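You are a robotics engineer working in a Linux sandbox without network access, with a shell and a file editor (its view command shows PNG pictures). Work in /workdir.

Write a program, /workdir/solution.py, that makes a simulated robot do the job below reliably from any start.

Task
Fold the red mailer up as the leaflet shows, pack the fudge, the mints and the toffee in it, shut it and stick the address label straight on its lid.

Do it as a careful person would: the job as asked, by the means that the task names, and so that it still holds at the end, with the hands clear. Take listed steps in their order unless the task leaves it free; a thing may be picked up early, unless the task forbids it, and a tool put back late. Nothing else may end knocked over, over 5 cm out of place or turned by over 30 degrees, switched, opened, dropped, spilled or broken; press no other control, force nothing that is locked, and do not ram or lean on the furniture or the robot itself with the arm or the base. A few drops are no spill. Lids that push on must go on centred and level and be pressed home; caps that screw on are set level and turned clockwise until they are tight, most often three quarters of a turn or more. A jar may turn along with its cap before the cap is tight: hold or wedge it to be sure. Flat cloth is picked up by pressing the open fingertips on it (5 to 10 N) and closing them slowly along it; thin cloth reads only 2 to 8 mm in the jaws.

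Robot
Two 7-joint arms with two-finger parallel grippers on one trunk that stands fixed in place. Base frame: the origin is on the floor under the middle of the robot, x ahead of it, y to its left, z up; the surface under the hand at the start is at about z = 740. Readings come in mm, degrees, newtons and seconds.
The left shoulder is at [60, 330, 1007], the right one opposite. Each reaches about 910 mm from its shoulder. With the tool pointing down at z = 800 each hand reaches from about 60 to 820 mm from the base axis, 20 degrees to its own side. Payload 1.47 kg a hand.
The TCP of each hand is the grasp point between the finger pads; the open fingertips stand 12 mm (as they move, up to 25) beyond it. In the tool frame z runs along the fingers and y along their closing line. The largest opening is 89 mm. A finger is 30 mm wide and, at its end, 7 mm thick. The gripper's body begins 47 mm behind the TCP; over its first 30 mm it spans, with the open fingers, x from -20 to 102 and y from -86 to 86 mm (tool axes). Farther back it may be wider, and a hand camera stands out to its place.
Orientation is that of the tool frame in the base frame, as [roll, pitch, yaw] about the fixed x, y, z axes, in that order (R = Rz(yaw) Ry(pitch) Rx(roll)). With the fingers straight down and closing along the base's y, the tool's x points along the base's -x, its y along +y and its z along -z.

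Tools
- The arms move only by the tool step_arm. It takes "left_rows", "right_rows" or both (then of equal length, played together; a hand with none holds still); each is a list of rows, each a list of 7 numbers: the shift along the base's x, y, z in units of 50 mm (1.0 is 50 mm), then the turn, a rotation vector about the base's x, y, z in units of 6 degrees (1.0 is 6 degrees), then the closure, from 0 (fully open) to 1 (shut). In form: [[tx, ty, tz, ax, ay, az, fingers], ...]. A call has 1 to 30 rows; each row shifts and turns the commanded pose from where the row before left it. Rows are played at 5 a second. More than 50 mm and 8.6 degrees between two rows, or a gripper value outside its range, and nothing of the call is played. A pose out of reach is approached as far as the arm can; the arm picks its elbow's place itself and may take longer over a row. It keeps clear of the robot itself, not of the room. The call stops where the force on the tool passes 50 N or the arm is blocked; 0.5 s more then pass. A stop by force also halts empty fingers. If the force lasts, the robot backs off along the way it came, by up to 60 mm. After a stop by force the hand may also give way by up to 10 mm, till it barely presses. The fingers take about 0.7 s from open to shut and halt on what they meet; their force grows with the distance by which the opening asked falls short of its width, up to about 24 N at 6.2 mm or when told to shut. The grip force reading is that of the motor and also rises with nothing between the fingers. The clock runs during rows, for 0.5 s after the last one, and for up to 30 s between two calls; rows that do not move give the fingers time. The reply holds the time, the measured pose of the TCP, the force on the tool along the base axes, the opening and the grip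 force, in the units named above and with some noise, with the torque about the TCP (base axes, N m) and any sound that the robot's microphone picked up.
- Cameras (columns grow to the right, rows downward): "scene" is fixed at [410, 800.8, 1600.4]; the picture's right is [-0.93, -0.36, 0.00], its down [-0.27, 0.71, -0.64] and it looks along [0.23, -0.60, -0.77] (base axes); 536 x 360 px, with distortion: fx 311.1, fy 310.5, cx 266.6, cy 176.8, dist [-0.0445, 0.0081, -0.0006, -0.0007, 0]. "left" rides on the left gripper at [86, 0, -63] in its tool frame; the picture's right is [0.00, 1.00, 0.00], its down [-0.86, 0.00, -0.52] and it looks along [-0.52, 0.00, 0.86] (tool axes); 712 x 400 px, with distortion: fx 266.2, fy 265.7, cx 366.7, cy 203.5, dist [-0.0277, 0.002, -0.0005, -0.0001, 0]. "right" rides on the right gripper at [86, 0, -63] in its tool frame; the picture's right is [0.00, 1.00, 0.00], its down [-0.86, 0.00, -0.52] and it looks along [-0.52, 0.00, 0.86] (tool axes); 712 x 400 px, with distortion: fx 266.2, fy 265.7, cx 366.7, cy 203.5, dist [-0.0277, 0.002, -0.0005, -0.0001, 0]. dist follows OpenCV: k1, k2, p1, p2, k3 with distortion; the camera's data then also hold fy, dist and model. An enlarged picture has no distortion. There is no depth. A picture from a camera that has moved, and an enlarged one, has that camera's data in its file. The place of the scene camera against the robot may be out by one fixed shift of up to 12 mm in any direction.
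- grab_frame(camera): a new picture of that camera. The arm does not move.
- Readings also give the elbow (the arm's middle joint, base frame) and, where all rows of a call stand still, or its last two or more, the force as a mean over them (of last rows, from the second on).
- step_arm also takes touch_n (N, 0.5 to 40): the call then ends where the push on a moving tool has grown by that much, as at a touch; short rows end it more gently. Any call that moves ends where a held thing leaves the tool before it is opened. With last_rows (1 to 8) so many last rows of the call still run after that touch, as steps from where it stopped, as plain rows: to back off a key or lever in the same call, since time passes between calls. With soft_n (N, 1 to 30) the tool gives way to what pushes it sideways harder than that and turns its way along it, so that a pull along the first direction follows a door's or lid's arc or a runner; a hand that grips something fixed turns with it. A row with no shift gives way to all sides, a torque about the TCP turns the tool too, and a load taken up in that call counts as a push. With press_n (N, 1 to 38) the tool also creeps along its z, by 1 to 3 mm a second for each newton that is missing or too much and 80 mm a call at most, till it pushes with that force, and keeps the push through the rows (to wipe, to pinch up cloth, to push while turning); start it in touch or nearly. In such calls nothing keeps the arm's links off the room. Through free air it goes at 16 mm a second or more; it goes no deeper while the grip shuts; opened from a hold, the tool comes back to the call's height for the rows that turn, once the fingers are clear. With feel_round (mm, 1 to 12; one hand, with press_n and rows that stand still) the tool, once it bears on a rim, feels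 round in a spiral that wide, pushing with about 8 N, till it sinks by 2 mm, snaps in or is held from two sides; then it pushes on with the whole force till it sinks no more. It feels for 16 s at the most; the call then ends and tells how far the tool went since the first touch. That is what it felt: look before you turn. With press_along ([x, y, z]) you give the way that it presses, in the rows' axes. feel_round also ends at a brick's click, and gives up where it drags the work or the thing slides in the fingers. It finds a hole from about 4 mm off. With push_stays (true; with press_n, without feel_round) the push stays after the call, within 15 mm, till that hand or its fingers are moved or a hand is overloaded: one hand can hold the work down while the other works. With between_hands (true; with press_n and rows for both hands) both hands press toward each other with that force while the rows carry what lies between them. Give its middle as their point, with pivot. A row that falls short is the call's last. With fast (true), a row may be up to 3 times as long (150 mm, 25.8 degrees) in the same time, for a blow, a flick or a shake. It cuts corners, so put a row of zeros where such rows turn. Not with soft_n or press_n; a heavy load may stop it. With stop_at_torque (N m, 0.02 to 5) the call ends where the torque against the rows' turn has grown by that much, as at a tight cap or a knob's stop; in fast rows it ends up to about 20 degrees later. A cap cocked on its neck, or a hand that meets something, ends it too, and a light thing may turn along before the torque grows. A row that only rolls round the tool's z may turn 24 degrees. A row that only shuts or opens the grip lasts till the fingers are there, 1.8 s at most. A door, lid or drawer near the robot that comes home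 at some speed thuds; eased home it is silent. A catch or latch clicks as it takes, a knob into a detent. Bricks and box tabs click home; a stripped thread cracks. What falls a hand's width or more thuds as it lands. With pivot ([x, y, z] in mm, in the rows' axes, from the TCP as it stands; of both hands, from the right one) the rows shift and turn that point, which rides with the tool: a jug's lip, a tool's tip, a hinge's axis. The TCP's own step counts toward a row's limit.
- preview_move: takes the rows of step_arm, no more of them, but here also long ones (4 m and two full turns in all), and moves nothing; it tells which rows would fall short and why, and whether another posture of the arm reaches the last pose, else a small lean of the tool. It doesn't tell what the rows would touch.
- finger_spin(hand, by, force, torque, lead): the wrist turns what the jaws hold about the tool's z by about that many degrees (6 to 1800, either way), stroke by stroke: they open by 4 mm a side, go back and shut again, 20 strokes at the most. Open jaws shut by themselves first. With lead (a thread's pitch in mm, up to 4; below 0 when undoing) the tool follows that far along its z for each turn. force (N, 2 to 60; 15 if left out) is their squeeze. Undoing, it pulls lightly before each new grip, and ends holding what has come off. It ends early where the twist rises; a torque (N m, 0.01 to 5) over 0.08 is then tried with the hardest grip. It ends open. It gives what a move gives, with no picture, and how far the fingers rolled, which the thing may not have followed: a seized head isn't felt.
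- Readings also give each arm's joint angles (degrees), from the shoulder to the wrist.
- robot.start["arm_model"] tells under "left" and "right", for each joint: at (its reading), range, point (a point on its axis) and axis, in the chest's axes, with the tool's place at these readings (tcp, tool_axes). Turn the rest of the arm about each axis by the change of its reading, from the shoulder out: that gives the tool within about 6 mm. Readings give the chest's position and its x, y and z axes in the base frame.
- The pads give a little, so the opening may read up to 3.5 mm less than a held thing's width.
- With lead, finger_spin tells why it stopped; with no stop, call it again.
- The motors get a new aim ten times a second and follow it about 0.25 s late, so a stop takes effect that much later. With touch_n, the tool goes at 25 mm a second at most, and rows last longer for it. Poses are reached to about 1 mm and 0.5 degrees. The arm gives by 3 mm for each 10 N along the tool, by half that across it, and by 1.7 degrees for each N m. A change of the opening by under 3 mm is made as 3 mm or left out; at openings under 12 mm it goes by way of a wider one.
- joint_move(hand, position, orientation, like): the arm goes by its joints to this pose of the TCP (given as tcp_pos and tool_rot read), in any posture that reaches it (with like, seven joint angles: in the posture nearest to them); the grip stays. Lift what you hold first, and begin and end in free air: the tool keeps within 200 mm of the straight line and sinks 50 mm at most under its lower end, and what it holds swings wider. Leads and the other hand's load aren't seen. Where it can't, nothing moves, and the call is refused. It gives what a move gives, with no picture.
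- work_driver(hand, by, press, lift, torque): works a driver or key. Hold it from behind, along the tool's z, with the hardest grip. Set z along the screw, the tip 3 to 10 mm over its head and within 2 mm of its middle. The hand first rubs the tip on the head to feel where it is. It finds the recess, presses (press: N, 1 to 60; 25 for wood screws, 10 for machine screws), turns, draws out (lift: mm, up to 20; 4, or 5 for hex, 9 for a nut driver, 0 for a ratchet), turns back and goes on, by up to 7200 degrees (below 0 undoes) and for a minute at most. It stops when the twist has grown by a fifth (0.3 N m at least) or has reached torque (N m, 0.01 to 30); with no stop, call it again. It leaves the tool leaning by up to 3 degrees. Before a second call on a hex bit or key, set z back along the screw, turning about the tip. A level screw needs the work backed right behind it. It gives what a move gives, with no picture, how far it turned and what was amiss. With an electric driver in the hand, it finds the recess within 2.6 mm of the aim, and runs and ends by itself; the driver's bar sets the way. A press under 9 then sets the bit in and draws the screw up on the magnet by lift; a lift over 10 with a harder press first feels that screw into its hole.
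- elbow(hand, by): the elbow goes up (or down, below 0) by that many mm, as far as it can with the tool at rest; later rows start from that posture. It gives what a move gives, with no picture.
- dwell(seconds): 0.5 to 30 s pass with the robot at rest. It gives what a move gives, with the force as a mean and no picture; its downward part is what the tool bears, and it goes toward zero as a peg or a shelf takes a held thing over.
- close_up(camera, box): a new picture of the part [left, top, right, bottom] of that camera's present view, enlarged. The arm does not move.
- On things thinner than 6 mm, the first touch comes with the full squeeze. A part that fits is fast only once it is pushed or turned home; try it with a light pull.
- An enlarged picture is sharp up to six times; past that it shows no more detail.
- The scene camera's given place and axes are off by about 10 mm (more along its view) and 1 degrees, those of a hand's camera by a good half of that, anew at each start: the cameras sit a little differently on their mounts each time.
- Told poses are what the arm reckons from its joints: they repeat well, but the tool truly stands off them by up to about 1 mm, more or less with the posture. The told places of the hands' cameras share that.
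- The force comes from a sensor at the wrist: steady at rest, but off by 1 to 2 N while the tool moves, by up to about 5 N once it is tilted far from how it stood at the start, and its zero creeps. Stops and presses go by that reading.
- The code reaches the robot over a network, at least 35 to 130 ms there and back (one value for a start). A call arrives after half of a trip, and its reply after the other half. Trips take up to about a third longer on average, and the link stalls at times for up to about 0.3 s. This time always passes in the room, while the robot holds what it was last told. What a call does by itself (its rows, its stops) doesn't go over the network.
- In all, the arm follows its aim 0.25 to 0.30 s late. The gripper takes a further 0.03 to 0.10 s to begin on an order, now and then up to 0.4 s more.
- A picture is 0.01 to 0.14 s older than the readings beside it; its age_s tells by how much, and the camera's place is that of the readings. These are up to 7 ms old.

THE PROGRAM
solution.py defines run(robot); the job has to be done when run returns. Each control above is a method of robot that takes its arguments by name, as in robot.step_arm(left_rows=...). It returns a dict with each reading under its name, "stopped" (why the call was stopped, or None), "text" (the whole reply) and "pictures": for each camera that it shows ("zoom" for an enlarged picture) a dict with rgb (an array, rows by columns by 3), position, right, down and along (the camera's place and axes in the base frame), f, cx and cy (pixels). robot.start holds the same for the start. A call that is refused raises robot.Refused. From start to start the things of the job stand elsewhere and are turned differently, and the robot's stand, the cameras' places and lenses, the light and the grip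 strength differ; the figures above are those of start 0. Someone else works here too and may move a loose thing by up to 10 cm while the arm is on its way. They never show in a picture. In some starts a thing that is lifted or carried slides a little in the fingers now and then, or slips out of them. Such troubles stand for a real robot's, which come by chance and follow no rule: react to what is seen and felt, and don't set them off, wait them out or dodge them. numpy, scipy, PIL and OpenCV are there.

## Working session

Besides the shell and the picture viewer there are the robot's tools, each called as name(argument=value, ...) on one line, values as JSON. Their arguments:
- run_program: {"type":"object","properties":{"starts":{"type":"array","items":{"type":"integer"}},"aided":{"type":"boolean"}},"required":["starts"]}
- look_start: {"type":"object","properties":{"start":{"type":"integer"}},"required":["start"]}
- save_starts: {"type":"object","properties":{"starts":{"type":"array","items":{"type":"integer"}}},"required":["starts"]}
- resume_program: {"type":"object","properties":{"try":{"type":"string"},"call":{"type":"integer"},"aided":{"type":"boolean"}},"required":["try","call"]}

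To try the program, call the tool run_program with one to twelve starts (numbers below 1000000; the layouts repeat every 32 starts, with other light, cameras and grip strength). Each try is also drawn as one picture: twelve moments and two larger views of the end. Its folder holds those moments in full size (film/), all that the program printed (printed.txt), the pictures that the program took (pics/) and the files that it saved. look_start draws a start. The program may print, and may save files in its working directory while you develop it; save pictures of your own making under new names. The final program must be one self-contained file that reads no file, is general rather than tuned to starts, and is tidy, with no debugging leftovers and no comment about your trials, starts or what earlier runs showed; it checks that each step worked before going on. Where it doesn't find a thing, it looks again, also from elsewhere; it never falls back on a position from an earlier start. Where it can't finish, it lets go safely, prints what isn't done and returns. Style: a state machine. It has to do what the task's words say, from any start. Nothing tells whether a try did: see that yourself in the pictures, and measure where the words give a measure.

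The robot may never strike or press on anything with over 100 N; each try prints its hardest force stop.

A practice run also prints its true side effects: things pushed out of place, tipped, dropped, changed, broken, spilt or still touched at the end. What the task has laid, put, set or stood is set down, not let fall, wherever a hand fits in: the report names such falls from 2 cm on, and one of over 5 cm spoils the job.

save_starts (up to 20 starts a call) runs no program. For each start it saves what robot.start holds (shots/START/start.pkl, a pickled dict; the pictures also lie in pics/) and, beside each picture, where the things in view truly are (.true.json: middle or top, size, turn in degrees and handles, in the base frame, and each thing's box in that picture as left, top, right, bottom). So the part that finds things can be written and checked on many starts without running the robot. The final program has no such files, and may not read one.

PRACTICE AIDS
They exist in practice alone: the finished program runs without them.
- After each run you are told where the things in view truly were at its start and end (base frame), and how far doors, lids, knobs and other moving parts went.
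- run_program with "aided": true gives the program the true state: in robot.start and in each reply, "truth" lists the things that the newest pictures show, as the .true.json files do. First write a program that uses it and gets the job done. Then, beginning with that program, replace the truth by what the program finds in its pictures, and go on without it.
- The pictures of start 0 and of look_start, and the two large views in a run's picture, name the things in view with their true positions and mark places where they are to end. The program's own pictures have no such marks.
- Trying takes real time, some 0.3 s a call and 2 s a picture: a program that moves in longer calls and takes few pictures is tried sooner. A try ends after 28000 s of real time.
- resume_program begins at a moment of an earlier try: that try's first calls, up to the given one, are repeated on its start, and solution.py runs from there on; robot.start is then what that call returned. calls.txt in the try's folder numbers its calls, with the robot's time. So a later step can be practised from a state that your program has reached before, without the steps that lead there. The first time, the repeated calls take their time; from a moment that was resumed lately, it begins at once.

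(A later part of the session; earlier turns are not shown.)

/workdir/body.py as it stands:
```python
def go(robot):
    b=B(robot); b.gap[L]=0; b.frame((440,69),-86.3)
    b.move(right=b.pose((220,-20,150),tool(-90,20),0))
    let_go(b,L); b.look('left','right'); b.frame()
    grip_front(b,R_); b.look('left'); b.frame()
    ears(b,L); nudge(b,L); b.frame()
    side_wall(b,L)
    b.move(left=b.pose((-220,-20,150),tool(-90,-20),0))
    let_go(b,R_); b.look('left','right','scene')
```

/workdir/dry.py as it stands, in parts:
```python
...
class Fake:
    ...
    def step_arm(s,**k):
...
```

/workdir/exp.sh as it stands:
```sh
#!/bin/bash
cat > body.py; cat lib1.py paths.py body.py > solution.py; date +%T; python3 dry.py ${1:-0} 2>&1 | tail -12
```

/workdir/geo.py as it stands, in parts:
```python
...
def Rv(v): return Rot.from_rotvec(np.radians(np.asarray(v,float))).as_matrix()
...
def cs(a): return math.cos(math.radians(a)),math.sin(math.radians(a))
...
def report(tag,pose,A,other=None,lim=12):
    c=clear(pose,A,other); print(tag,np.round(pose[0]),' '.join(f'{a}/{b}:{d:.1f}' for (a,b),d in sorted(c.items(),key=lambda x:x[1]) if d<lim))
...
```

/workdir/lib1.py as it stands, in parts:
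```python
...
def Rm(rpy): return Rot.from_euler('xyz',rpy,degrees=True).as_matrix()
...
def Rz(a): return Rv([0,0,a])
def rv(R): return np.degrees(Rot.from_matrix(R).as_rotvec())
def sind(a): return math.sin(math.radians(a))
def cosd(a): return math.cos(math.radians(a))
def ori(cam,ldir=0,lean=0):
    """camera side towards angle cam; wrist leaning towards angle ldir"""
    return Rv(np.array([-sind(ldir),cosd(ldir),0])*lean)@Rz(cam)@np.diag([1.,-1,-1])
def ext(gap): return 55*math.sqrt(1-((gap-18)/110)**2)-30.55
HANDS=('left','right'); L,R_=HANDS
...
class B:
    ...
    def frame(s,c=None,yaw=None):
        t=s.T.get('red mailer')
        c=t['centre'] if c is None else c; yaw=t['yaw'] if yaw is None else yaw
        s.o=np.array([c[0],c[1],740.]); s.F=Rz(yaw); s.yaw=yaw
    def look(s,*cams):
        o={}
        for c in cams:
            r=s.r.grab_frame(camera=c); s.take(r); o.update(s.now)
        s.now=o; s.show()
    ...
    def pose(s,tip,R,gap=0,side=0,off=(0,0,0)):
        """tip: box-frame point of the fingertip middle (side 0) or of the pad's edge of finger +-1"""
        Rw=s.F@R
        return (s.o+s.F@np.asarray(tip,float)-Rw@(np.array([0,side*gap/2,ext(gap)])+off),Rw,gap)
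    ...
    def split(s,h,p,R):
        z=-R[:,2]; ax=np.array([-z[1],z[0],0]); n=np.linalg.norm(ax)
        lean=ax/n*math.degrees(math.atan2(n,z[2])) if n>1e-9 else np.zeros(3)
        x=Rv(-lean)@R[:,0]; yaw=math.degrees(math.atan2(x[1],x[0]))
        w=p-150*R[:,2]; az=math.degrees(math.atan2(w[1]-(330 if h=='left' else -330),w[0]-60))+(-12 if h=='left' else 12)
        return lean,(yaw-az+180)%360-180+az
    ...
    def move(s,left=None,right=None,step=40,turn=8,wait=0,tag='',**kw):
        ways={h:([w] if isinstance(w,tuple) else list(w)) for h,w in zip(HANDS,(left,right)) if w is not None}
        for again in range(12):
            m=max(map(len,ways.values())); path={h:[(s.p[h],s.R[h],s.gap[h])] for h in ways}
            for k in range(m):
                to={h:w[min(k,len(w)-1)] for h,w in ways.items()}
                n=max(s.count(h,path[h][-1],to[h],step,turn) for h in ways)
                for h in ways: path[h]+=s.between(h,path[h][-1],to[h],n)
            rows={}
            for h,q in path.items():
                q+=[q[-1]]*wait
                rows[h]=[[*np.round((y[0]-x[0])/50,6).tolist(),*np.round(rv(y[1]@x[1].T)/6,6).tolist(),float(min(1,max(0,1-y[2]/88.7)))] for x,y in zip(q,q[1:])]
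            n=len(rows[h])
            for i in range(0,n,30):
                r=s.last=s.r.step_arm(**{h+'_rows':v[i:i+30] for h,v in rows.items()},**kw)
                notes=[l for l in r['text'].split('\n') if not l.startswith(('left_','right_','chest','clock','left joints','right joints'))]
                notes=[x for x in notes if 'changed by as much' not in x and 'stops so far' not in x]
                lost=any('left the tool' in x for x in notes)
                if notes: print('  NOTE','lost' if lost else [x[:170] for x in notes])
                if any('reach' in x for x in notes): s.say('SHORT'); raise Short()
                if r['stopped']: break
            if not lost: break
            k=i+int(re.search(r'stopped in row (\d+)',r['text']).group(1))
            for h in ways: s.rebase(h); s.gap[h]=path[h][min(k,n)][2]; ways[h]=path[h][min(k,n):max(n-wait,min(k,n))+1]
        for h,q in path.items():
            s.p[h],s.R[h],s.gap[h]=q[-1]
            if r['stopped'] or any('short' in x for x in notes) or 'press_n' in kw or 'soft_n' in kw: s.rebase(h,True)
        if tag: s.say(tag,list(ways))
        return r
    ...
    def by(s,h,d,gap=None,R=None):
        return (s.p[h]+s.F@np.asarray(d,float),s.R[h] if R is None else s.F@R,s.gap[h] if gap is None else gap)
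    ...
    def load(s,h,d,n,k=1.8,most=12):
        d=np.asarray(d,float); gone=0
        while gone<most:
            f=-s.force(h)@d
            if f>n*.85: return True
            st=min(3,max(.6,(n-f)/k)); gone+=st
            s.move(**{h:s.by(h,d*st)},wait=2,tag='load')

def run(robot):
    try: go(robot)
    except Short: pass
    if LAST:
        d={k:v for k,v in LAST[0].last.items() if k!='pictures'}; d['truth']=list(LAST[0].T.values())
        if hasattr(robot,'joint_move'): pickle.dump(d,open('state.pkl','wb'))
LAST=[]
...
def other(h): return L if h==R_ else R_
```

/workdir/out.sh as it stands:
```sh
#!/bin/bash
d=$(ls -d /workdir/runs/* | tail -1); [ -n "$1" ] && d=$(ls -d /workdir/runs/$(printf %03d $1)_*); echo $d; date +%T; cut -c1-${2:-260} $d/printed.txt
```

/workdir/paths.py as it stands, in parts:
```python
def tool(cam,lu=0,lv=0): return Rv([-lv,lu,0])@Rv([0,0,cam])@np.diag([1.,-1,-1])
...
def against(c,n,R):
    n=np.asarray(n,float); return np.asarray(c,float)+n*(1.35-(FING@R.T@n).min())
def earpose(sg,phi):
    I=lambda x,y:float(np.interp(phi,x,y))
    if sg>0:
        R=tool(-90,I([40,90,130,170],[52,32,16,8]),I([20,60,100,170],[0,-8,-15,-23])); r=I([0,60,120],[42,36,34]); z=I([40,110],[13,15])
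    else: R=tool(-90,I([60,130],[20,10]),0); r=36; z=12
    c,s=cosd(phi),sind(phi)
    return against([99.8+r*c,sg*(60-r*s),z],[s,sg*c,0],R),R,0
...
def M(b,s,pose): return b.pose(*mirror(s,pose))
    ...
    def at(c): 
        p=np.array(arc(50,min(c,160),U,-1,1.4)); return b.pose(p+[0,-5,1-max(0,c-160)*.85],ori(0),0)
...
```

View /workdir/runs/038_start0/film.png

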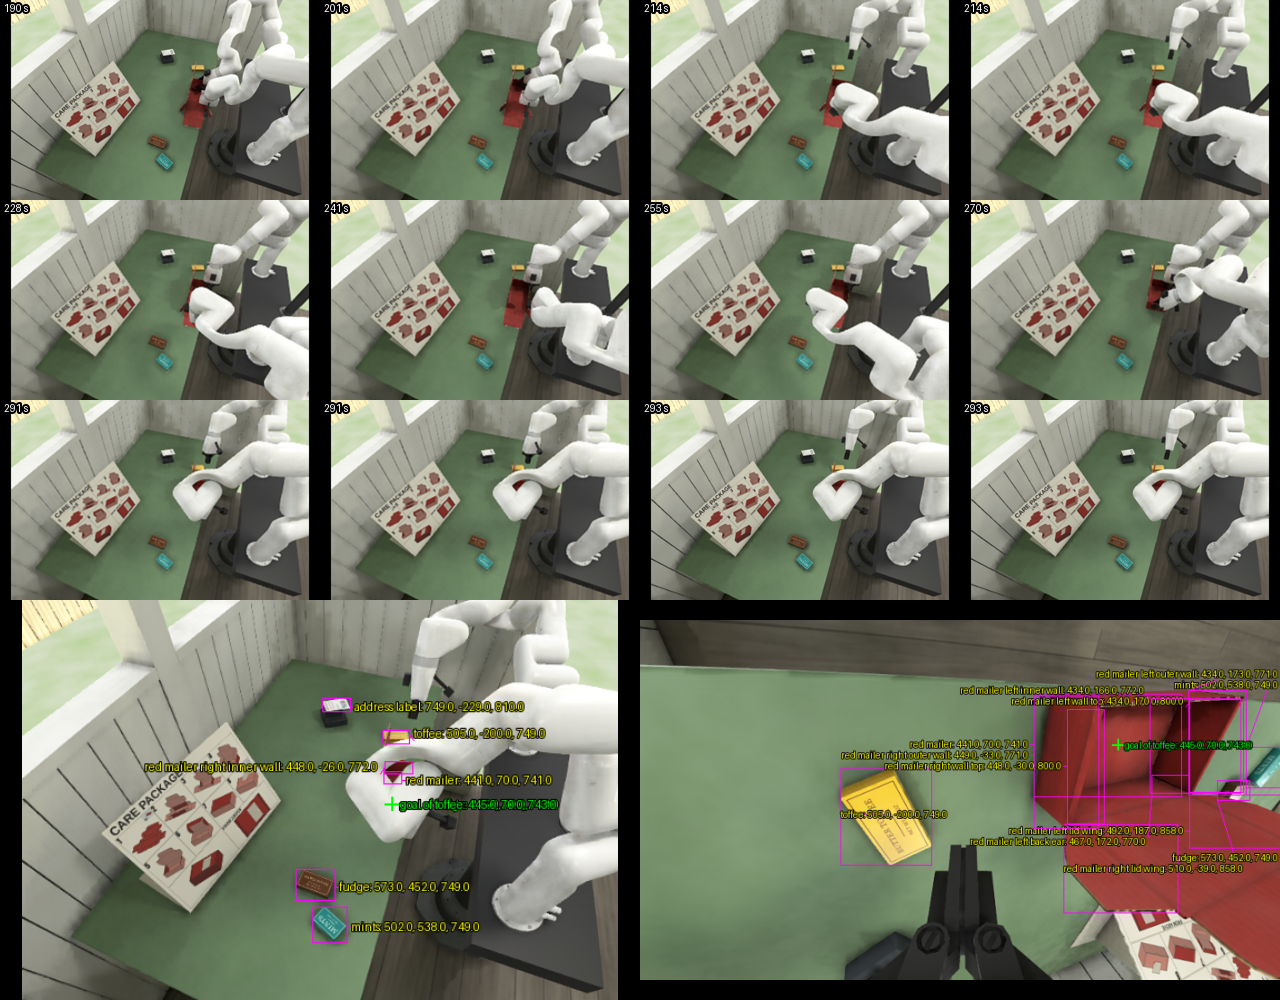

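```bash
cd /workdir && tail -4 runs/038_start0/calls.txt; ls runs/038_start0/pics | tail -8
```

```text
179 292.9 s step_arm
180 293.0 s grab_frame
181 293.1 s grab_frame
182 293.1 s grab_frame
214_left.json
214_left.png
220_left.json
220_left.png
221_right.json
221_right.png
222_scene.json
222_scene.png
```

```bash
cd /workdir && python3 - <<'E'
import pickle,numpy as np
np.set_printoptions(suppress=True,precision=1,linewidth=200)
for r in ('024','025','034_start21','035','036','037','038'):
    import glob
    d=pickle.load(open(glob.glob(f'runs/{r}*/state.pkl')[0],'rb'))
    print(r,*[(h[0],d[h+'_joint angles'],d[h+'_elbow']) for h in ('left','right')])
d=pickle.load(open('shots/0/start.pkl','rb'))
for h in ('left','right'):
    m=d['arm_model'][h]
    print(h,m if not isinstance(m,dict) else {k:(v if k!='joints' else '') for k,v in m.items()})
    for j in m['joints']: print('  ',j)
for s in range(0,32,2):
    d=pickle.load(open(f'shots/{s}/start.pkl','rb')); print(s,d['left_tcp_pos'],d['left_tool_rot'],d['left_joint angles'],d['right_tcp_pos'],d['right_joint angles'],d['chest position'])
E
```

```text
024 ('l', [99.1, -41.2, -109.3, 145.4, -32.8, 28.6, -163.0], [142.1, 525.1, 1216.0]) ('r', [14.1, 15.3, 5.0, 113.6, -1.8, 50.9, 19.1], [183.0, -293.8, 1275.8])
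025 ('l', [78.2, -32.5, -43.6, 131.9, -22.7, 73.9, -130.6], [70.0, 460.1, 1274.0]) ('r', [-17.4, 24.7, 40.1, 107.1, -19.0, 54.9, 28.1], [222.0, -345.0, 1256.0])
034_start21 ('l', [0.4, 21.4, 29.5, 134.9, 25.0, 18.2, -176.3], [209.1, 303.1, 1262.9]) ('r', [-80.7, 22.9, 121.8, 144.4, -26.0, 51.3, 149.9], [118.0, -410.1, 1288.1])
035 ('l', [50.2, 3.1, -19.9, 152.6, 55.6, 21.5, 72.9], [115.0, 291.0, 1296.9]) ('r', [-45.3, 38.4, 96.7, 130.8, -55.6, 60.3, -101.8], [221.8, -419.8, 1239.9])
036 ('l', [99.5, 45.1, -97.4, 126.4, -127.8, -59.9, -19.5], [77.9, 121.2, 1219.0]) ('r', [-83.6, -24.9, 126.4, 133.4, 69.2, 36.1, 74.0], [84.8, -175.1, 1259.9])
037 ('l', [50.3, 3.1, -19.9, 152.5, 55.0, 21.8, 73.1], [115.1, 291.1, 1296.9]) ('r', [-46.3, 39.0, 97.6, 131.6, -56.5, 60.4, -100.6], [221.0, -423.9, 1238.9])
038 ('l', [55.9, 26.7, -81.3, 124.3, -130.8, -68.9, -47.6], [180.9, 244.0, 1265.1]) ('r', [-75.0, 65.5, 98.9, 133.2, -53.3, 63.9, -130.3], [178.0, -571.0, 1135.9])
left {'at': [67.29, -41.45, -38.03, 125.29, -24.0, 89.6, -142.81], 'range': [[-175.0, 175.0], [-116.0, 118.0], [-175.0, 175.0], [-3.0, 181.0], [-175.0, 175.0], [-95.0, 178.0], [-175.0, 175.0]], 'point': [[60.0, 330.0, 0.0], [60.0, 330.0, 0.0], [-14.9, 508.9, 219.6], [26.9, 492.8, 247.0], [319.5, 311.1, 315.2], [319.5, 311.1, 315.2], [380.1, 265.2, 218.2]], 'axis': [[0.0, 0.0, -1.0], [0.9225, 0.3861, 0.0], [0.2556, -0.6107, -0.7495], [0.5484, 0.73, -0.4078], [-0.7975, 0.6033, 0.0074], [0.6033, 0.7975, -0.0011], [0.0009, 0.0007, 1.0]], 'slides': [False, False, False, False, False, False, False], 'tcp': [379.9, 265.1, 68.4], 'tool_axes': [[-1.0, -0.0014, 0.0009], [-0.0014, 1.0, -0.0007], [-0.0009, -0.0007, -1.0]]}Traceback (most recent call last):
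  File "<stdin>", line 11, in <module>
KeyError: 'joints'
```

```bash
cd /workdir && cat > kin.py <<'E'
import numpy as np, pickle, math
from scipy.spatial.transform import Rotation as Rot
np.set_printoptions(suppress=True,precision=1,linewidth=200)
def rod(a,t):
    K=np.array([[0,-a[2],a[1]],[a[2],0,-a[0]],[-a[1],a[0],0]]); return np.eye(3)+math.sin(t)*K+(1-math.cos(t))*K@K
class Arm:
    def __init__(s,start,h):
        m=start['arm_model'][h]; s.q0=np.array(m['at']); s.rng=np.array(m['range']); c=np.array(start['chest position'])
        s.P=np.array(m['point'])+c; s.A=np.array(m['axis']); s.A/=np.linalg.norm(s.A,axis=1)[:,None]; s.t=np.array(m['tcp'])+c; s.R=np.array(m['tool_axes']).T; s.h=h
    def fk(s,q):
        R=np.eye(3); t=np.zeros(3); P=[];A=[]
        for p,a,d in zip(s.P,s.A,np.radians(q-s.q0)):
            P.append(R@p+t); A.append(R@a); Q=rod(a,d); t=t+R@(p-Q@p); R=R@Q
        return R@s.t+t,R@s.R,np.array(P),np.array(A)
    def step(s,q,p,R,w=200,damp=5,bias=None):
        t,Q,P,A=s.fk(q); J=np.vstack([np.cross(A,t-P).T,w*A.T]); e=np.r_[p-t,w*Rot.from_matrix(R@Q.T).as_rotvec()]
        Ji=J.T@np.linalg.inv(J@J.T+damp**2*np.eye(6)); d=Ji@e
        if bias is not None: d=d+(np.eye(7)-Ji@J)@np.radians(bias)
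        d=np.degrees(d); d*=min(1,15/max(1e-9,abs(d).max()))
        return np.clip(q+d,*s.rng.T),np.linalg.norm(e)
    def ik(s,q,p,R,like=None,n=60):
        for i in range(n):
            q,e=s.step(q,p,R,bias=None if like is None or i>n-8 else .3*(like-q))
            if like is None and e<.05: break
        return q,e
if __name__=='__main__':
    d=pickle.load(open('shots/0/start.pkl','rb'))
    from lib1 import *
    for r in ('036','037','038'):
        e=pickle.load(open(f'runs/{r}_start0/state.pkl','rb'))
        for h in ('left','right'):
            a=Arm(d,h); t,R,P,A=a.fk(np.array(e[h+'_joint angles'])); print(t-e[h+'_tcp_pos'],rv(R@Rm(e[h+'_tool_rot']).T),P[3]-e[h+'_elbow'])
    for h,s in (('left',1),('right',-1)):
        a=Arm(d,h)
        for q1 in (90,70,50,30,10):
            like=np.array([s*q1,0,s*(-q1+20),130,0,60,-90 if s<0 else 90.])
            q,e=a.ik(like,np.array([450,s*150,900]),Rz(180)@np.diag([1.,-1,-1]),like); print(h,q,round(e,2),a.fk(q)[2][3])
    for s in range(0,32,3):
        d=pickle.load(open(f'shots/{s}/start.pkl','rb')); print(s,d['left_tcp_pos'],d['left_tool_rot'],d['left_joint angles'],d['right_tcp_pos'],d['right_joint angles'],d['chest position'])
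E
python3 kin.py
```

```text
[-0.4  0.1 -0.1] [-0.   0.1  0. ] [-0.1  0.3 -0.4]
[-0.2 -0.2 -0.1] [ 0.   0.1 -0. ] [ 0.1  0.5 -0.2]
[ 0.1  0.4 -0. ] [-0. -0.  0.] [0.1 0.3 0. ]
[0.1 0.1 0.2] [ 0.1 -0.  -0. ] [0.2 0.5 0.1]
[-0.  -0.2 -0. ] [ 0.  0. -0.] [-0.2  0.3  0.1]
[-0.3  0.3  0.1] [-0.  -0.1  0. ] [ 0.1  0.2 -0.1]
left [ 73.2  -4.  -48.  131.6  -3.7  51.1 175. ] 114.3 [ 101.5  327.2 1301.7]
left [ 61.1  -3.3 -36.  131.7  -2.4  51.  175. ] 110.67 [  99.3  322.6 1302. ]
left [ 44.6  -2.8 -19.7 131.7  -1.2  51.  175. ] 107.24 [  97.2  318.1 1302.1]
left [ 25.7  -2.7  -0.9 131.7  -0.   51.  175. ] 104.08 [  95.2  314.  1302.1]
left [  5.1  -2.8  19.5 131.7   1.3  51.  175. ] 100.67 [  93.1  309.5 1302.1]
right [ -48.    -8.6   71.4  131.5   10.4   51.7 -163.3] 0.0 [  78.6 -276.4 1299.2]
right [ -39.1   -6.    63.   131.6    6.8   51.3 -160.5] 0.0 [  84.1 -289.3 1300.9]
right [ -24.1   -4.1   48.4  131.7    3.9   51.1 -158.3] 0.0 [  88.7 -299.9 1301.7]
right [  -5.7   -3.1   30.2  131.7    2.    51.  -156.8] 0.0 [  91.7 -306.6 1302. ]
right [  13.9   -2.7   10.8  131.7    0.7   51.  -155.8] 0.0 [  93.9 -311.4 1302.1]
0 [379.9, 264.9, 1075.6] [180.0, -0.1, -179.9] [67.3, -41.5, -38.0, 125.3, -24.0, 89.6, -142.8] [551.7, -59.4, 1046.2] [6.2, 18.6, 28.1, 82.4, -8.7, 81.2, -145.5] [-0.1, 0.1, 1007.0]
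3 [482.0, 231.0, 985.3] [180.0, 0.1, -179.9] [93.1, -27.2, -69.6, 120.9, -26.9, 71.3, -144.9] [434.3, -159.4, 1027.3] [83.0, -21.7, -50.3, 120.0, -17.1, 75.1, -140.6] [0.1, 0.1, 1007.0]
6 [632.9, 200.7, 975.0] [180.0, 0.1, -179.9] [-26.0, 32.0, 52.3, 84.8, -25.7, 75.6, -151.6] [419.4, -195.5, 1036.1] [80.5, -30.5, -48.1, 123.3, -22.6, 79.1, -138.9] [0.0, 0.0, 1006.9]
9 [460.4, 231.8, 992.7] [180.0, 0.1, -179.9] [80.2, -24.8, -58.0, 124.4, -22.1, 70.7, -147.5] [429.3, -172.3, 1009.7] [82.4, -24.7, -50.9, 124.2, -19.9, 73.0, -139.8] [-0.1, 0.0, 1006.9]
12 [441.4, 677.9, 1022.6] [180.0, 0.0, -180.0] [-28.4, 7.6, -15.0, 98.9, 2.0, 73.7, 136.1] [405.1, -224.1, 1032.7] [77.8, -37.2, -46.5, 127.2, -26.4, 81.3, -138.0] [-0.0, -0.0, 1007.0]
15 [417.3, 199.9, 1031.0] [180.0, 0.0, 180.0] [38.4, -19.9, -15.8, 125.5, -5.5, 73.7, -154.9] [435.1, -157.3, 1003.2] [83.2, -20.7, -51.7, 123.2, -17.1, 70.8, -140.9] [0.0, -0.2, 1007.2]
18 [419.2, 195.6, 1077.6] [-180.0, 0.1, 179.9] [38.2, -19.2, -14.6, 117.5, -4.9, 81.1, -155.0] [376.4, -107.4, 1076.0] [48.1, -18.2, -10.8, 117.1, -3.4, 80.8, -141.7] [0.0, -0.0, 1007.1]
21 [422.2, 189.7, 1006.4] [-180.0, 0.0, -179.9] [38.4, -17.6, -15.3, 127.7, -4.9, 69.4, -154.5] [374.1, -115.6, 1069.2] [47.5, -19.5, -11.0, 119.4, -3.7, 79.9, -142.2] [-0.0, 0.1, 1007.0]
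24 [427.1, 177.9, 1071.7] [180.0, 0.0, -180.0] [39.0, -16.4, -14.1, 116.0, -4.0, 79.9, -153.8] [367.2, -137.0, 1077.0] [60.5, -24.7, -22.4, 120.7, -9.2, 82.4, -138.7] [-0.2, -0.0, 1007.0]
27 [481.8, 230.8, 981.5] [-180.0, 0.1, -180.0] [93.3, -27.1, -69.9, 121.4, -27.0, 70.7, -144.8] [434.7, -158.6, 1013.4] [83.1, -21.4, -51.1, 122.0, -17.3, 72.6, -140.7] [0.1, 0.2, 1007.0]
30 [415.7, 202.7, 1043.4] [-180.0, -0.1, -180.0] [38.3, -20.5, -15.7, 124.0, -5.6, 75.9, -155.1] [413.2, -208.5, 1081.6] [80.9, -33.2, -45.7, 117.3, -23.1, 87.5, -138.7] [0.1, -0.1, 1007.0]
```

```bash
cd /workdir && cat > t.py <<'E'
from geo import *
from paths import earpose
A=dict(back=90,front=90)
for s in 'LR': A.update({s+'back':90,s+'front':90,s+'outer':90,s+'top':85,s+'inner':95})
for u in (40,45,50):
  for lu in (0,-6):
    report(f'candy {u} {lu}',(np.array([u,3,8.]),tool(-90,lu,-10),56),A,lim=8)
report('spread',(np.array([0,3,7.]),tool(-90,0,-10),66),A,lim=12)
H=(np.array([-10,59,163.]),tool(180,-25,0),2.7)
report('H',H,A)
for phi in (-30,0,30,60,90,120,150,170):
    A['Rwing']=phi; p,R,g=earpose(1,phi); report(f'wing {phi}',(p+[-8.3,-1,105],R,g),A,H,lim=15)
A['Rwing']=A['Lwing']=90
for f in (0,30,60,90,105):
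    A['flap']=f; c,s=cs(f); report(f'flap {f}',(np.array([0,59-10*s,174+10*c]),Rv([f,0,0])@tool(0,0,0),2.7),A,(np.array([0,68,45.]),tool(90,0,25),70),lim=25)
report('stop',(np.array([0,75,40.]),tool(90,0,25),70),A,lim=25)
E
sed -i '1i import numpy as np\nfrom lib1 import *' paths.py; python3 t.py; sed -i '1,2d' paths.py
```

```text
candy 40 0 [40.  3.  8.] link/Rinner:-1.2 link/Rtop:-1.0 pad/base:3.0 link/Rfront:3.0 link/Router:4.0 pad/table:5.4
candy 40 -6 [40.  3.  8.] pad/base:-0.2 pad/table:1.8 link/Rtop:6.9 link/Rinner:6.9
candy 45 0 [45.  3.  8.] link/Rtop:-4.3 link/Rinner:-4.3 link/Rfront:-0.5 link/Router:0.5 pad/base:3.0 pad/table:5.4
candy 45 -6 [45.  3.  8.] pad/base:-0.3 pad/table:1.8 link/Rinner:3.1 link/Rtop:3.1 link/Rfront:7.3
candy 50 0 [50.  3.  8.] link/Rtop:-7.3 link/Rinner:-7.3 link/Router:-2.7 link/Rfront:-2.4 pad/base:3.0 pad/Rinner:4.1 link/Rback:5.0 pad/table:5.4 pad/Rtop:6.8 pad/Rfront:7.4 pad/Rback:7.4
candy 50 -6 [50.  3.  8.] link/Rinner:-0.8 link/Rtop:-0.6 pad/base:-0.3 pad/table:1.8 link/Rfront:3.5 link/Router:4.9 pad/Rinner:5.1
spread [0. 3. 7.] pad/base:2.0 pad/table:4.4
H [-10.  59. 163.] body/flap:-6.3 pad/lid:-0.0 pad/flap:-0.0 link/flap:2.5
wing -30 [115. 103. 118.] pad/Rwing:3.3 link/Rwing:7.6
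wing 0 [134.  75. 118.] pad/Rwing:-0.0
wing 30 [134.  54. 118.] pad/Rwing:0.9
wing 60 [121.  35. 119.] pad/Rwing:0.6
wing 90 [100.  24. 119.] pad/Rwing:0.6
wing 120 [ 86.  23. 120.] pad/Rwing:1.0 link/Rwing:13.7
wing 150 [ 70.  28. 120.] pad/Rwing:0.4
wing 170 [ 61.  38. 120.] pad/Rwing:0.4 pad/lid:6.4
flap 0 [  0.  59. 184.] pad/HAND:-1.2 pad/flap:-0.0 link/HAND:2.2 link/flap:3.3 pad/lid:8.7 body/HAND:9.9
flap 30 [  0.  54. 183.] pad/flap:-0.0 link/flap:3.3 pad/HAND:6.5 pad/lid:8.7
flap 60 [  0.  50. 179.] pad/flap:-0.0 link/flap:3.3 pad/lid:8.7 pad/HAND:12.1
flap 90 [  0.  49. 174.] pad/flap:-0.0 link/flap:3.3 pad/HAND:8.4 pad/lid:8.7
flap 105 [  0.  49. 171.] pad/flap:-0.0 link/flap:3.3 pad/HAND:5.4 pad/lid:6.3
stop [ 0. 75. 40.] pad/back:1.1 block/lid:3.4 pad/lid:6.5 block/flap:9.8 link/lid:19.3 body/lid:20.8
```

```bash
cd /workdir && python3 - <<'E'
s=open('lib1.py').read()
s=s.replace("                r=s.last=s.r.step_arm(","                before=s.last\n                r=s.last=s.r.step_arm(")
s=s.replace("                notes=[l for l in r['text']","                for h in rows: LOG.append((h,before[h+'_joint angles'],rows[h][i:i+30],r[h+'_joint angles'],r['stopped'],r['clock']-before['clock']))\n                notes=[l for l in r['text']")
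s=s.replace("LAST=[]","LAST=[]; LOG=[]")
s=s.replace("pickle.dump(d,open('state.pkl','wb'))","pickle.dump(d,open('state.pkl','wb')); pickle.dump(LOG,open('log.pkl','wb'))")
k=open('kin.py').read(); k=k[k.index('def rod'):k.index("if __name__")]
s+=k+'''
ARM={}
def ready(b,h,pose,q2=-35):
    s=1 if h==L else -1
    if not hasattr(b.r,'joint_move'): return b.move(**{h:pose})
    if not ARM:
        d=pickle.loads(MODEL); ARM.update({k:Arm(d,k) for k in HANDS})
    best=None
    for q7 in (-120,0,120):
        like=np.array([s*90,q2,-s*65,125,0,60,q7]); q,e=ARM[h].ik(like,pose[0],pose[1]); like[6]=q[6]; q,e=ARM[h].ik(q,pose[0],pose[1],like)
        if best is None or e<best[1]-.5: best=q,e
    b.last=b.r.joint_move(hand=h,position=[float(x) for x in pose[0]],orientation=[float(x) for x in Rot.from_matrix(pose[1]).as_euler('xyz',degrees=True)],like=[float(x) for x in best[0]])
    b.p[h],b.R[h]=pose[:2]; print('ready',h,best[0],np.array(b.last[h+'_joint angles']),b.last[h+'_elbow'],b.last['clock'])
'''
import pickle
d=pickle.load(open('shots/0/start.pkl','rb'))
s+='MODEL='+repr(pickle.dumps({k:d[k] for k in ('arm_model','chest position')},protocol=2))+'\n'
open('lib1.py','w').write(s)
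E
cat >> paths.py <<'E'
def pack(b,name,u):
    t=b.T[name]; c=np.array([*t['centre'][:2],740.]); h=L if c[1]>b.o[1] else R_
    cam=t['yaw'] if cosd(t['yaw'])<0 else t['yaw']+180
    R=ori(cam,cam,10); at=lambda z,g:(c+[0,0,z]-R[:,2]*ext(g),R,g)
    b.move(**{h:[at(110,80)]}); b.look(h); t=b.T[name]; c[:2]=t['centre'][:2]
    b.move(**{h:[at(30,70),at(5.5,70)]},step=25)
    w=t['size'][1]
    b.move(**{h:at(5.5,w)},wait=1); b.move(**{h:at(5.5,w)[:2]+(0,)},wait=2,tag='grip')
    up=b.p[h]+[0,0,80]
    b.move(**{h:(up,b.R[h],0)},wait=3,tag='lift')
    P=lambda z,g:b.pose((u,3,z),tool(-90,0,-10),w)[:2]+(g,)
    far=b.pose((np.sign(b.F.T@(c-b.o))[0]*210,-25,90),tool(-90,0,-10),w)[:2]+(0,)
    b.move(**{h:[far,P(90,0)]},step=30,tag='over'); b.move(**{h:P(25,0)},step=25)
    b.move(**{h:P(4,0)},step=4,touch_n=4,tag='down'); b.move(**{h:b.by(h,(0,0,0),w+6)},wait=2); b.move(**{h:b.by(h,(0,-10,90))},step=25)
    b.look(h); print(b.T[name]); return h
def away(b,h):
    s=1 if h==R_ else -1; b.move(**{h:M(b,s,(np.array([240,-20,150]),tool(-90,10),0))})
def spread(b,h):
    R=tool(-90,0,-10)
    b.move(**{h:[b.pose((0,3,70),R,0),b.pose((0,3,15),R,0)]},step=25)
    b.move(**{h:[b.pose((0,3,15),R,14),b.pose((0,3,9),R,30),b.pose((0,3,9),R,46),b.pose((0,3,9),R,62)]},step=3,wait=2,tag='spread')
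    b.move(**{h:b.pose((0,3,9),R,50)},wait=1); b.move(**{h:b.pose((0,-5,100),R,50)}); b.look(h)
def hold_flap(b,h):
    s=1 if h==R_ else -1; R=tool(0,20)
    b.move(**{h:[M(b,s,(np.array([150,40,250]),R,60)),M(b,s,(np.array([30,59,250]),R,60)),M(b,s,(np.array([10,59,183]),R,50))]})
    b.move(**{h:M(b,s,(np.array([10,59,183]),R,0))},wait=3,tag='flapgrip')
def wing(b,h,top=176):
    s=1 if h==R_ else -1; P=lambda p:M(b,s,(p[0]+[-8.3,-1,105],p[1],p[2])); sh=lambda p,d:(p[0]+d,p[1],p[2])
    a=earpose(1,-35)
    b.move(**{h:[P(sh(a,(110,-20,20))),P(sh(a,(70,0,0))),P(a)]},tag='wing0')
    b.move(**{h:[P(earpose(1,p)) for p in range(-20,101,15)]},step=12,wait=1,tag='wing1'); b.look(other(h),'scene')
    b.move(**{h:[P(earpose(1,p)) for p in list(range(115,top-5,15))+[top]]},step=12,wait=2,tag='wing2'); b.look(other(h),'scene')
    e=earpose(1,75)
    b.move(**{h:[P(earpose(1,p)) for p in (160,140,120,100,75)]+[P(sh(e,(25,0,0))),P(sh(e,(100,-20,20)))]},step=20); b.look(h,'scene')
def drop_flap(b,h):
    s=1 if h==R_ else -1
    b.move(**{h:b.by(h,(0,0,0),50)},wait=2); b.move(**{h:[b.by(h,(s*25,0,70),50),M(b,s,(np.array([220,30,230]),tool(0,20),0))]})
def backstop(b,h):
    s=1 if h==R_ else -1; R=tool(90,35,20)
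    b.move(**{h:[M(b,s,(np.array([200,120,110]),R,50)),M(b,s,(np.array([40,110,45]),R,50)),M(b,s,(np.array([0,79,36]),R,50))]},tag='stop')
def flappose(lid,flap,r=28):
    a=lid+flap; n=np.array([0,cosd(a),sind(a)]); R=tool(0,15,np.interp(a,[57,170],[0,-20]))
    c=np.array([0,59-114.3*sind(lid)-r*sind(a),59.7+114.3*cosd(lid)+r*cosd(a)])
    return against(c,n,R),R,0
E
./exp.sh runs/038_start0/state.pkl <<'E'
def go(robot):
    b=B(robot); b.frame((441,70),-86.2); b.look('scene')
    b.move(left=b.pose((-260,-20,230),tool(-90,-10),0),right=b.pose((260,-20,200),tool(-90,10),0))
    ready(b,L,b.pose((-260,-20,230),tool(-90,-10),0)); ready(b,R_,b.pose((260,-20,200),tool(-90,10),0))
    b.look('left','right','scene')
    h=pack(b,'toffee',37); away(b,h); b.frame()
    h=pack(b,'fudge',-37); spread(b,h); print(b.T['toffee']['centre'],b.T['fudge']['centre']); b.frame()
    away(b,h); h=pack(b,'mints',0); away(b,h); b.frame()
    hold_flap(b,L); wing(b,R_); drop_flap(b,L); b.look('left','right'); b.frame()
    hold_flap(b,R_); wing(b,L)
E
```

```text
19:37:51
dry ok: calls 84 clock 426
```

resume_program(try="038_start0", call=182, aided=true)

```text
start 0: the program ran to its end; ended at 323 s after 18 calls; force stops 0; side effects: none; picture: runs/039_start0/film.png
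truly, at the start (base frame, mm): red mailer middle [525.0, 89.0, 741.0], turned -85.0 degrees; fudge middle [573.0, 452.0, 749.0], turned 178.0 degrees; red mailer inside top [529.0, 90.0, 743.0], turned -85.0 degrees; mints middle [502.0, 538.0, 749.0], turned -22.0 degrees; toffee middle [504.0, -200.0, 749.0], turned -159.0 degrees; address label middle [749.0, -229.0, 810.0], turned -56.0 degrees; red mailer right wall top middle [540.0, -75.0, 741.0], turned to 0.0 degrees (shut 90.0, open 0.0); red mailer right outer wall middle [537.0, -43.0, 741.0], turned to -0.0 degrees (shut 90.0, open 0.0); red mailer right inner wall middle [543.0, -107.0, 741.0], turned to 0.0 degrees (shut 90.0, open 0.0); red mailer right back ear middle [623.0, -28.0, 741.0], turned to 0.0 degrees (shut 90.0, open 0.0); red mailer right front ear middle [450.0, -44.0, 741.0], turned to -0.0 degrees (shut 90.0, open 0.0); red mailer left front ear middle [426.0, 206.0, 741.0], turned to -0.0 degrees (shut 90.0, open 0.0); red mailer right lid wing middle [710.0, -7.0, 741.0], turned to 0.0 degrees (shut 90.0, open 0.0); red mailer back wall middle [612.0, 97.0, 741.0], turned to -0.0 degrees (shut 90.0, open 0.0); red mailer front wall middle [437.0, 81.0, 741.0], turned to 0.0 degrees (shut 90.0, open 0.0); red mailer left inner wall middle [506.0, 285.0, 741.0], turned to 0.0 degrees (shut 90.0, open 0.0)
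truly, at the end (base frame, mm): red mailer middle [441.0, 70.0, 741.0], turned -86.0 degrees; fudge middle [573.0, 452.0, 749.0], turned 178.0 degrees; red mailer inside top [445.0, 70.0, 743.0], turned -86.0 degrees; mints middle [502.0, 538.0, 749.0], turned -22.0 degrees; toffee middle [448.0, 32.0, 752.0], turned -176.0 degrees; address label middle [749.0, -229.0, 810.0], turned -56.0 degrees; red mailer right inner wall middle [448.0, -26.0, 772.0], turned to 93.7 degrees (shut 90.0, open 0.0); red mailer right outer wall middle [449.0, -33.0, 771.0], turned to 89.5 degrees (shut 90.0, open 0.0); red mailer front wall middle [382.0, 66.0, 770.0], turned to 89.6 degrees (shut 90.0, open 0.0); red mailer right wall top middle [448.0, -30.0, 800.0], turned to 85.5 degrees (shut 90.0, open 0.0); red mailer right front ear middle [415.0, -32.0, 769.0], turned to 89.5 degrees (shut 90.0, open 0.0); red mailer back wall middle [500.0, 74.0, 771.0], turned to 89.3 degrees (shut 90.0, open 0.0); red mailer right back ear middle [482.0, -28.0, 770.0], turned to 89.5 degrees (shut 90.0, open 0.0); red mailer lid middle [502.0, 74.0, 857.0], turned to -0.3 degrees (shut 90.0, open 0.0); red mailer right lid wing middle [510.0, -39.0, 858.0], turned to 1.3 degrees (shut 90.0, open 0.0); red mailer left inner wall middle [434.0, 166.0, 772.0], turned to 97.4 degrees (shut 90.0, open 0.0)
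truly, parts that move: red mailer right wall top turns from 90 (shut) to 0 (open) degrees: 0 at the start, 0 to 85.6 on the way, 85.5 at the end; red mailer right outer wall turns from 90 (shut) to 0 (open) degrees: -0 at the start, -0 to 89.6 on the way, 89.5 at the end; red mailer right inner wall turns from 90 (shut) to 0 (open) degrees: 0 at the start, 0 to 93.7 on the way, 93.7 at the end; red mailer right back ear turns from 90 (shut) to 0 (open) degrees: 0 at the start, 0 to 89.5 on the way, 89.5 at the end; red mailer right front ear turns from 90 (shut) to 0 (open) degrees: -0 at the start, -0 to 89.5 on the way, 89.5 at the end; red mailer left front ear turns from 90 (shut) to 0 (open) degrees: -0 at the start, -42.5 to 172 on the way, 89.5 at the end; red mailer right lid wing turns from 90 (shut) to 0 (open) degrees: 0 at the start, 0 to 1.4 on the way, 1.3 at the end; red mailer back wall turns from 90 (shut) to 0 (open) degrees: -0 at the start, -0 to 91.3 on the way, 89.3 at the end
  TRUTH Lfront_ear=90 Llid_wing=5 Louter_wall=90 Lwall_top=82 Rback_ear=90 Rfront_ear=90 Rinner_wall=94 Rlid_wing=1 Router_wall=90 Rwall_top=86 red mailer:[441.0, 70.0, 741.0],-86.0,0
ready left [  59.7  -47.   -52.   136.2  -26.9   74.8 -152.2] [  58.7  -46.6  -51.6  136.5  -26.3   74.2 -152.8] [-3.9, 514.0, 1232.0] 298.7
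ready right [-58.5 -34.7  62.2 130.3  42.2  73.9 160.3] [-57.1 -33.5  61.4 130.5  41.1  73.  161.1] [21.8, -187.1, 1265.2] 305.2
  TRUTH Linner_wall=97 Llid_wing=5 Louter_wall=90 Lwall_top=82 Rback_ear=90 Rfront_ear=90 Rinner_wall=94 Rlid_wing=1 Router_wall=90 Rwall_top=86 red mailer:[441.0, 70.0, 741.0],-86.0,0
  TRUTH Llid_wing=5 Louter_wall=90 Lwall_top=82 Rback_ear=90 Rinner_wall=94 Rlid_wing=1 Router_wall=90 Rwall_top=86 red mailer:[441.0, 70.0, 741.0],-86.0,0
 311.6 grip       r [273.5  45.8   5.5] F[-0.3 -0.2  0.5] g47.9
 313.2 lift       r [273.8  45.9  85.1] F[-0.3 -0.5  0. ] g47.9
 315.9 over       r [37.   2.8 89.3] F[ 0.3  0.3 -0.3] g47.9
 320.1 down       r [38.2  4.3  8.4] F[-0.4  0.1  0.5] g47.9
  NOTE ['right hand out of reach, approached as far as the arm can: row 1 (row 1: joint 7 at its end (1 is at the shoulder); short by 23.0 mm and 0.0 degrees)']
 323.3 SHORT      l [-260.   -20.3  229.9] F[-0.4  0.1 -0.2] g0.0 | r [36.6  2.9  9.2] F[-0.6  0.1  0.3] g54.1
```

```bash
cd /workdir && ./out.sh "" 230 | sed -E 's/ [LR](back|front)_ear=[0-9-]+//g; s/ [LR](inner_wall|outer_wall|wall_top)=[0-9-]+//g' | head -60
```

```text
/workdir/runs/039_start0
19:43:14
  TRUTH Llid_wing=5 Rlid_wing=1 red mailer:[441.0, 70.0, 741.0],-86.0,0
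ready left [  59.7  -47.   -52.   136.2  -26.9   74.8 -152.2] [  58.7  -46.6  -51.6  136.5  -26.3   74.2 -152.8] [-3.9, 514.0, 1232.0] 298.7
ready right [-58.5 -34.7  62.2 130.3  42.2  73.9 160.3] [-57.1 -33.5  61.4 130.5  41.1  73.  161.1] [21.8, -187.1, 1265.2] 305.2
  TRUTH Llid_wing=5 Rlid_wing=1 red mailer:[441.0, 70.0, 741.0],-86.0,0
  TRUTH Llid_wing=5 Rlid_wing=1 red mailer:[441.0, 70.0, 741.0],-86.0,0
 311.6 grip       r [273.5  45.8   5.5] F[-0.3 -0.2  0.5] g47.9
 313.2 lift       r [273.8  45.9  85.1] F[-0.3 -0.5  0. ] g47.9
 315.9 over       r [37.   2.8 89.3] F[ 0.3  0.3 -0.3] g47.9
 320.1 down       r [38.2  4.3  8.4] F[-0.4  0.1  0.5] g47.9
  NOTE ['right hand out of reach, approached as far as the arm can: row 1 (row 1: joint 7 at its end (1 is at the shoulder); short by 23.0 mm and 0.0 degrees)']
 323.3 SHORT      l [-260.   -20.3  229.9] F[-0.4  0.1 -0.2] g0.0 | r [36.6  2.9  9.2] F[-0.6  0.1  0.3] g54.1
```

```bash
cd /workdir && cat > fitctl.py <<'E'
import sys,pickle,glob
from kin import *
from lib1 import Rv
d=pickle.load(open('shots/0/start.pkl','rb')); A={h:Arm(d,h) for h in ('left','right')}
for f in sys.argv[1:]:
  for h,q0,rows,q1,st,dt in pickle.load(open(glob.glob(f'runs/{f}*/log.pkl')[0],'rb')):
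    if st: continue
    a=A[h]; q=np.array(q0); p,R,_,_=a.fk(q)
    for r in rows:
        for k in range(4):
            p=p+12.5*np.array(r[:3]); R=Rv(1.5*np.array(r[3:6]))@R
            for i in range(2): q,e=a.step(q,p,R)
    print(h[0],len(rows),round(dt,1),np.array(q0),np.array(q1),np.array(q1)-q,a.fk(np.array(q1))[2][3])
E
python3 fitctl.py 039; python3 -c "
import pickle
d=pickle.load(open('shots/0/start.pkl','rb'));print(d['arm_model']['right'])"
```

```text
l 3 1.4 [  55.9   26.7  -81.3  124.3 -130.8  -68.9  -47.6] [  63.3   28.7  -93.4  111.7 -141.9  -79.1  -38.8] [-0.5  0.3  0.3 -0.1  0.2 -0.5 -0.5] [ 168.7  230.4 1265.5]
r 3 1.4 [ -75.1   65.5   98.9  133.2  -53.2   63.8 -130.2] [ -77.9   58.6  112.5  129.8  -46.1   77.3 -128.1] [ 0.  -0.1 -0.1  0.   0.   0.  -0.1] [ 157.5 -554.1 1176.7]
r 3 1.6 [-57.1 -33.5  61.4 130.5  41.1  73.  161.1] [-77.8 -25.   92.7 134.8  41.   40.7 146.4] [-0.1 -0.3  0.1 -0.   0.2  0.2 -0.1] [  84.4 -195.7 1271.5]
r 5 2.3 [-77.8 -25.   92.7 134.8  41.   40.7 146.4] [-102.8  -31.7  123.3  134.8   60.4   28.8  132.5] [-0.3  0.3  0.5  0.1  0.3 -0.6 -0.4] [ 142.1 -165.6 1241.2]
r 2 1.0 [-102.8  -31.7  123.3  134.8   60.4   28.8  132.5] [-101.8  -31.1  122.1  135.1   59.4   29.1  133.2] [ 0.  -0.1 -0.1 -0.   0.1  0.1 -0. ] [ 139.2 -167.5 1243.5]
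r 3 1.5 [-101.8  -31.1  122.1  135.1   59.4   29.1  133.2] [-101.7  -31.1  122.   135.1   59.4   29.1  133.2] [ 0.1  0.  -0.1  0.  -0.  -0.   0. ] [ 138.9 -167.5 1243.6]
r 5 1.6 [-101.7  -31.1  122.   135.1   59.4   29.1  133.2] [-82.4 -23.7  98.5 135.8  41.5  37.1 145.9] [-0.5  0.   0.4 -0.1 -0.4  0.2  0.2] [  94.8 -199.3 1272.2]
r 10 2.7 [-82.4 -23.7  98.5 135.8  41.5  37.1 145.9] [-67.  -95.2  76.2 114.4  89.7  94.7 175.4] [ -2.9 -33.3 -18.1  -1.4  24.   30.1   0.4] [ -7.7 -40.4 992.9]
r 3 2.2 [-67.  -95.2  76.2 114.4  89.7  94.7 175.4] [-64.6 -87.4  90.  116.2  88.7  78.8 175.1] [  0.6  11.9   6.4   0.2  -7.4 -10.9   0.1] [ -18.3  -43.  1020.3]
r 3 2.3 [-64.7 -88.1  92.1 116.2  90.1  77.1 175.1] [-64.5 -87.   92.7 116.1  89.4  76.2 175.3] [ 0.2  1.1  0.6 -0.1 -0.7 -0.9  0.3] [ -18.9  -43.2 1019.9]
r 4 0.9 [-64.5 -87.   92.7 116.1  89.4  76.2 175.3] [-64.5 -87.   92.7 116.1  89.4  76.2 175.3] [-1.8 -4.5 10.8  0.1  9.  -7.6  0.3] [ -18.9  -43.2 1019.9]
{'at': [6.21, 18.57, 28.12, 82.44, -8.73, 81.15, -145.53], 'range': [[-175.0, 175.0], [-116.0, 118.0], [-175.0, 175.0], [-3.0, 181.0], [-175.0, 175.0], [-95.0, 178.0], [-175.0, 175.0]], 'point': [[60.0, -330.0, 0.0], [60.0, -330.0, 0.0], [152.8, -319.9, 277.7], [193.7, -290.6, 263.0], [489.2, -102.3, 286.0], [489.2, -102.3, 286.0], [551.9, -59.3, 189.0]], 'axis': [[0.0, 0.0, 1.0], [-0.1082, 0.9941, 0.0], [0.3166, 0.0345, 0.9479], [-0.5396, 0.8285, 0.1501], [0.815, 0.5587, -0.1538], [-0.5654, 0.8248, 0.0002], [-0.0001, 0.0001, -1.0]], 'slides': [False, False, False, False, False, False, False], 'tcp': [551.9, -59.3, 39.2], 'tool_axes': [[-1.0, 0.0008, 0.0001], [0.0008, 1.0, 0.0001], [-0.0001, 0.0001, -1.0]]}
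```

```bash
cd /workdir && sed -i 's/like=np.array(\[s\*90,q2,-s\*65,125,0,60,q7\])/like=np.array([90,q2,-65,125,0,60,q7])/' lib1.py && cp body.py /tmp/b.py && ./exp.sh runs/038_start0/state.pkl < /tmp/b.py; python3 - <<'E'
import pickle,numpy as np
from kin import *
from lib1 import Rm
d=pickle.load(open('shots/0/start.pkl','rb'))
for r in ('034_start16','034_start22'):
    e=pickle.load(open(f'runs/{r}/state.pkl','rb')); a=Arm(d,'right'); q=np.array(e['right_joint angles']); t,R,P,A=a.fk(q); print(q,t,R[:,0],R[:,2]); print(P); print([l for l in e['text'].split('\n') if 'reach' in l])
E
```

```text
19:44:02
dry ok: calls 84 clock 426
[-51.6 -98.   69.6 160.3  74.7 102.2 175.4] [ 306.6 -223.7  846.9] [-0.9  0.5 -0. ] [ 0.  0. -1.]
[[  59.9 -329.9 1007. ]
 [  59.9 -329.9 1007. ]
 [-120.3 -102.5  966.3]
 [ -83.4  -70.   984.4]
 [ 231.6 -183.1 1090.6]
 [ 231.6 -183.1 1090.6]
 [ 300.1 -223.7  996.5]]
["right hand out of reach, approached as far as the arm can: row 4 (row 4: the arm would meet the robot's body; short by 2.0 mm and 4.0 degrees)"]
[ 36.  -32.3  35.7 177.1 -14.3  21.7 172.6] [ 225.3 -113.8  813.1] [-0. -1.  0.] [ 0.4 -0.  -0.9]
[[  59.9 -329.9 1007. ]
 [  59.9 -329.9 1007. ]
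 [ -66.7 -421.9 1254.7]
 [ -55.6 -376.  1277.4]
 [ 110.7 -186.9 1032.7]
 [ 110.7 -186.9 1032.7]
 [ 161.9 -112.5  948.8]]
["right hand out of reach, approached as far as the arm can: row 3 (row 3: the arm would meet the robot's body; short by 19.0 mm and 0.0 degrees)"]
```

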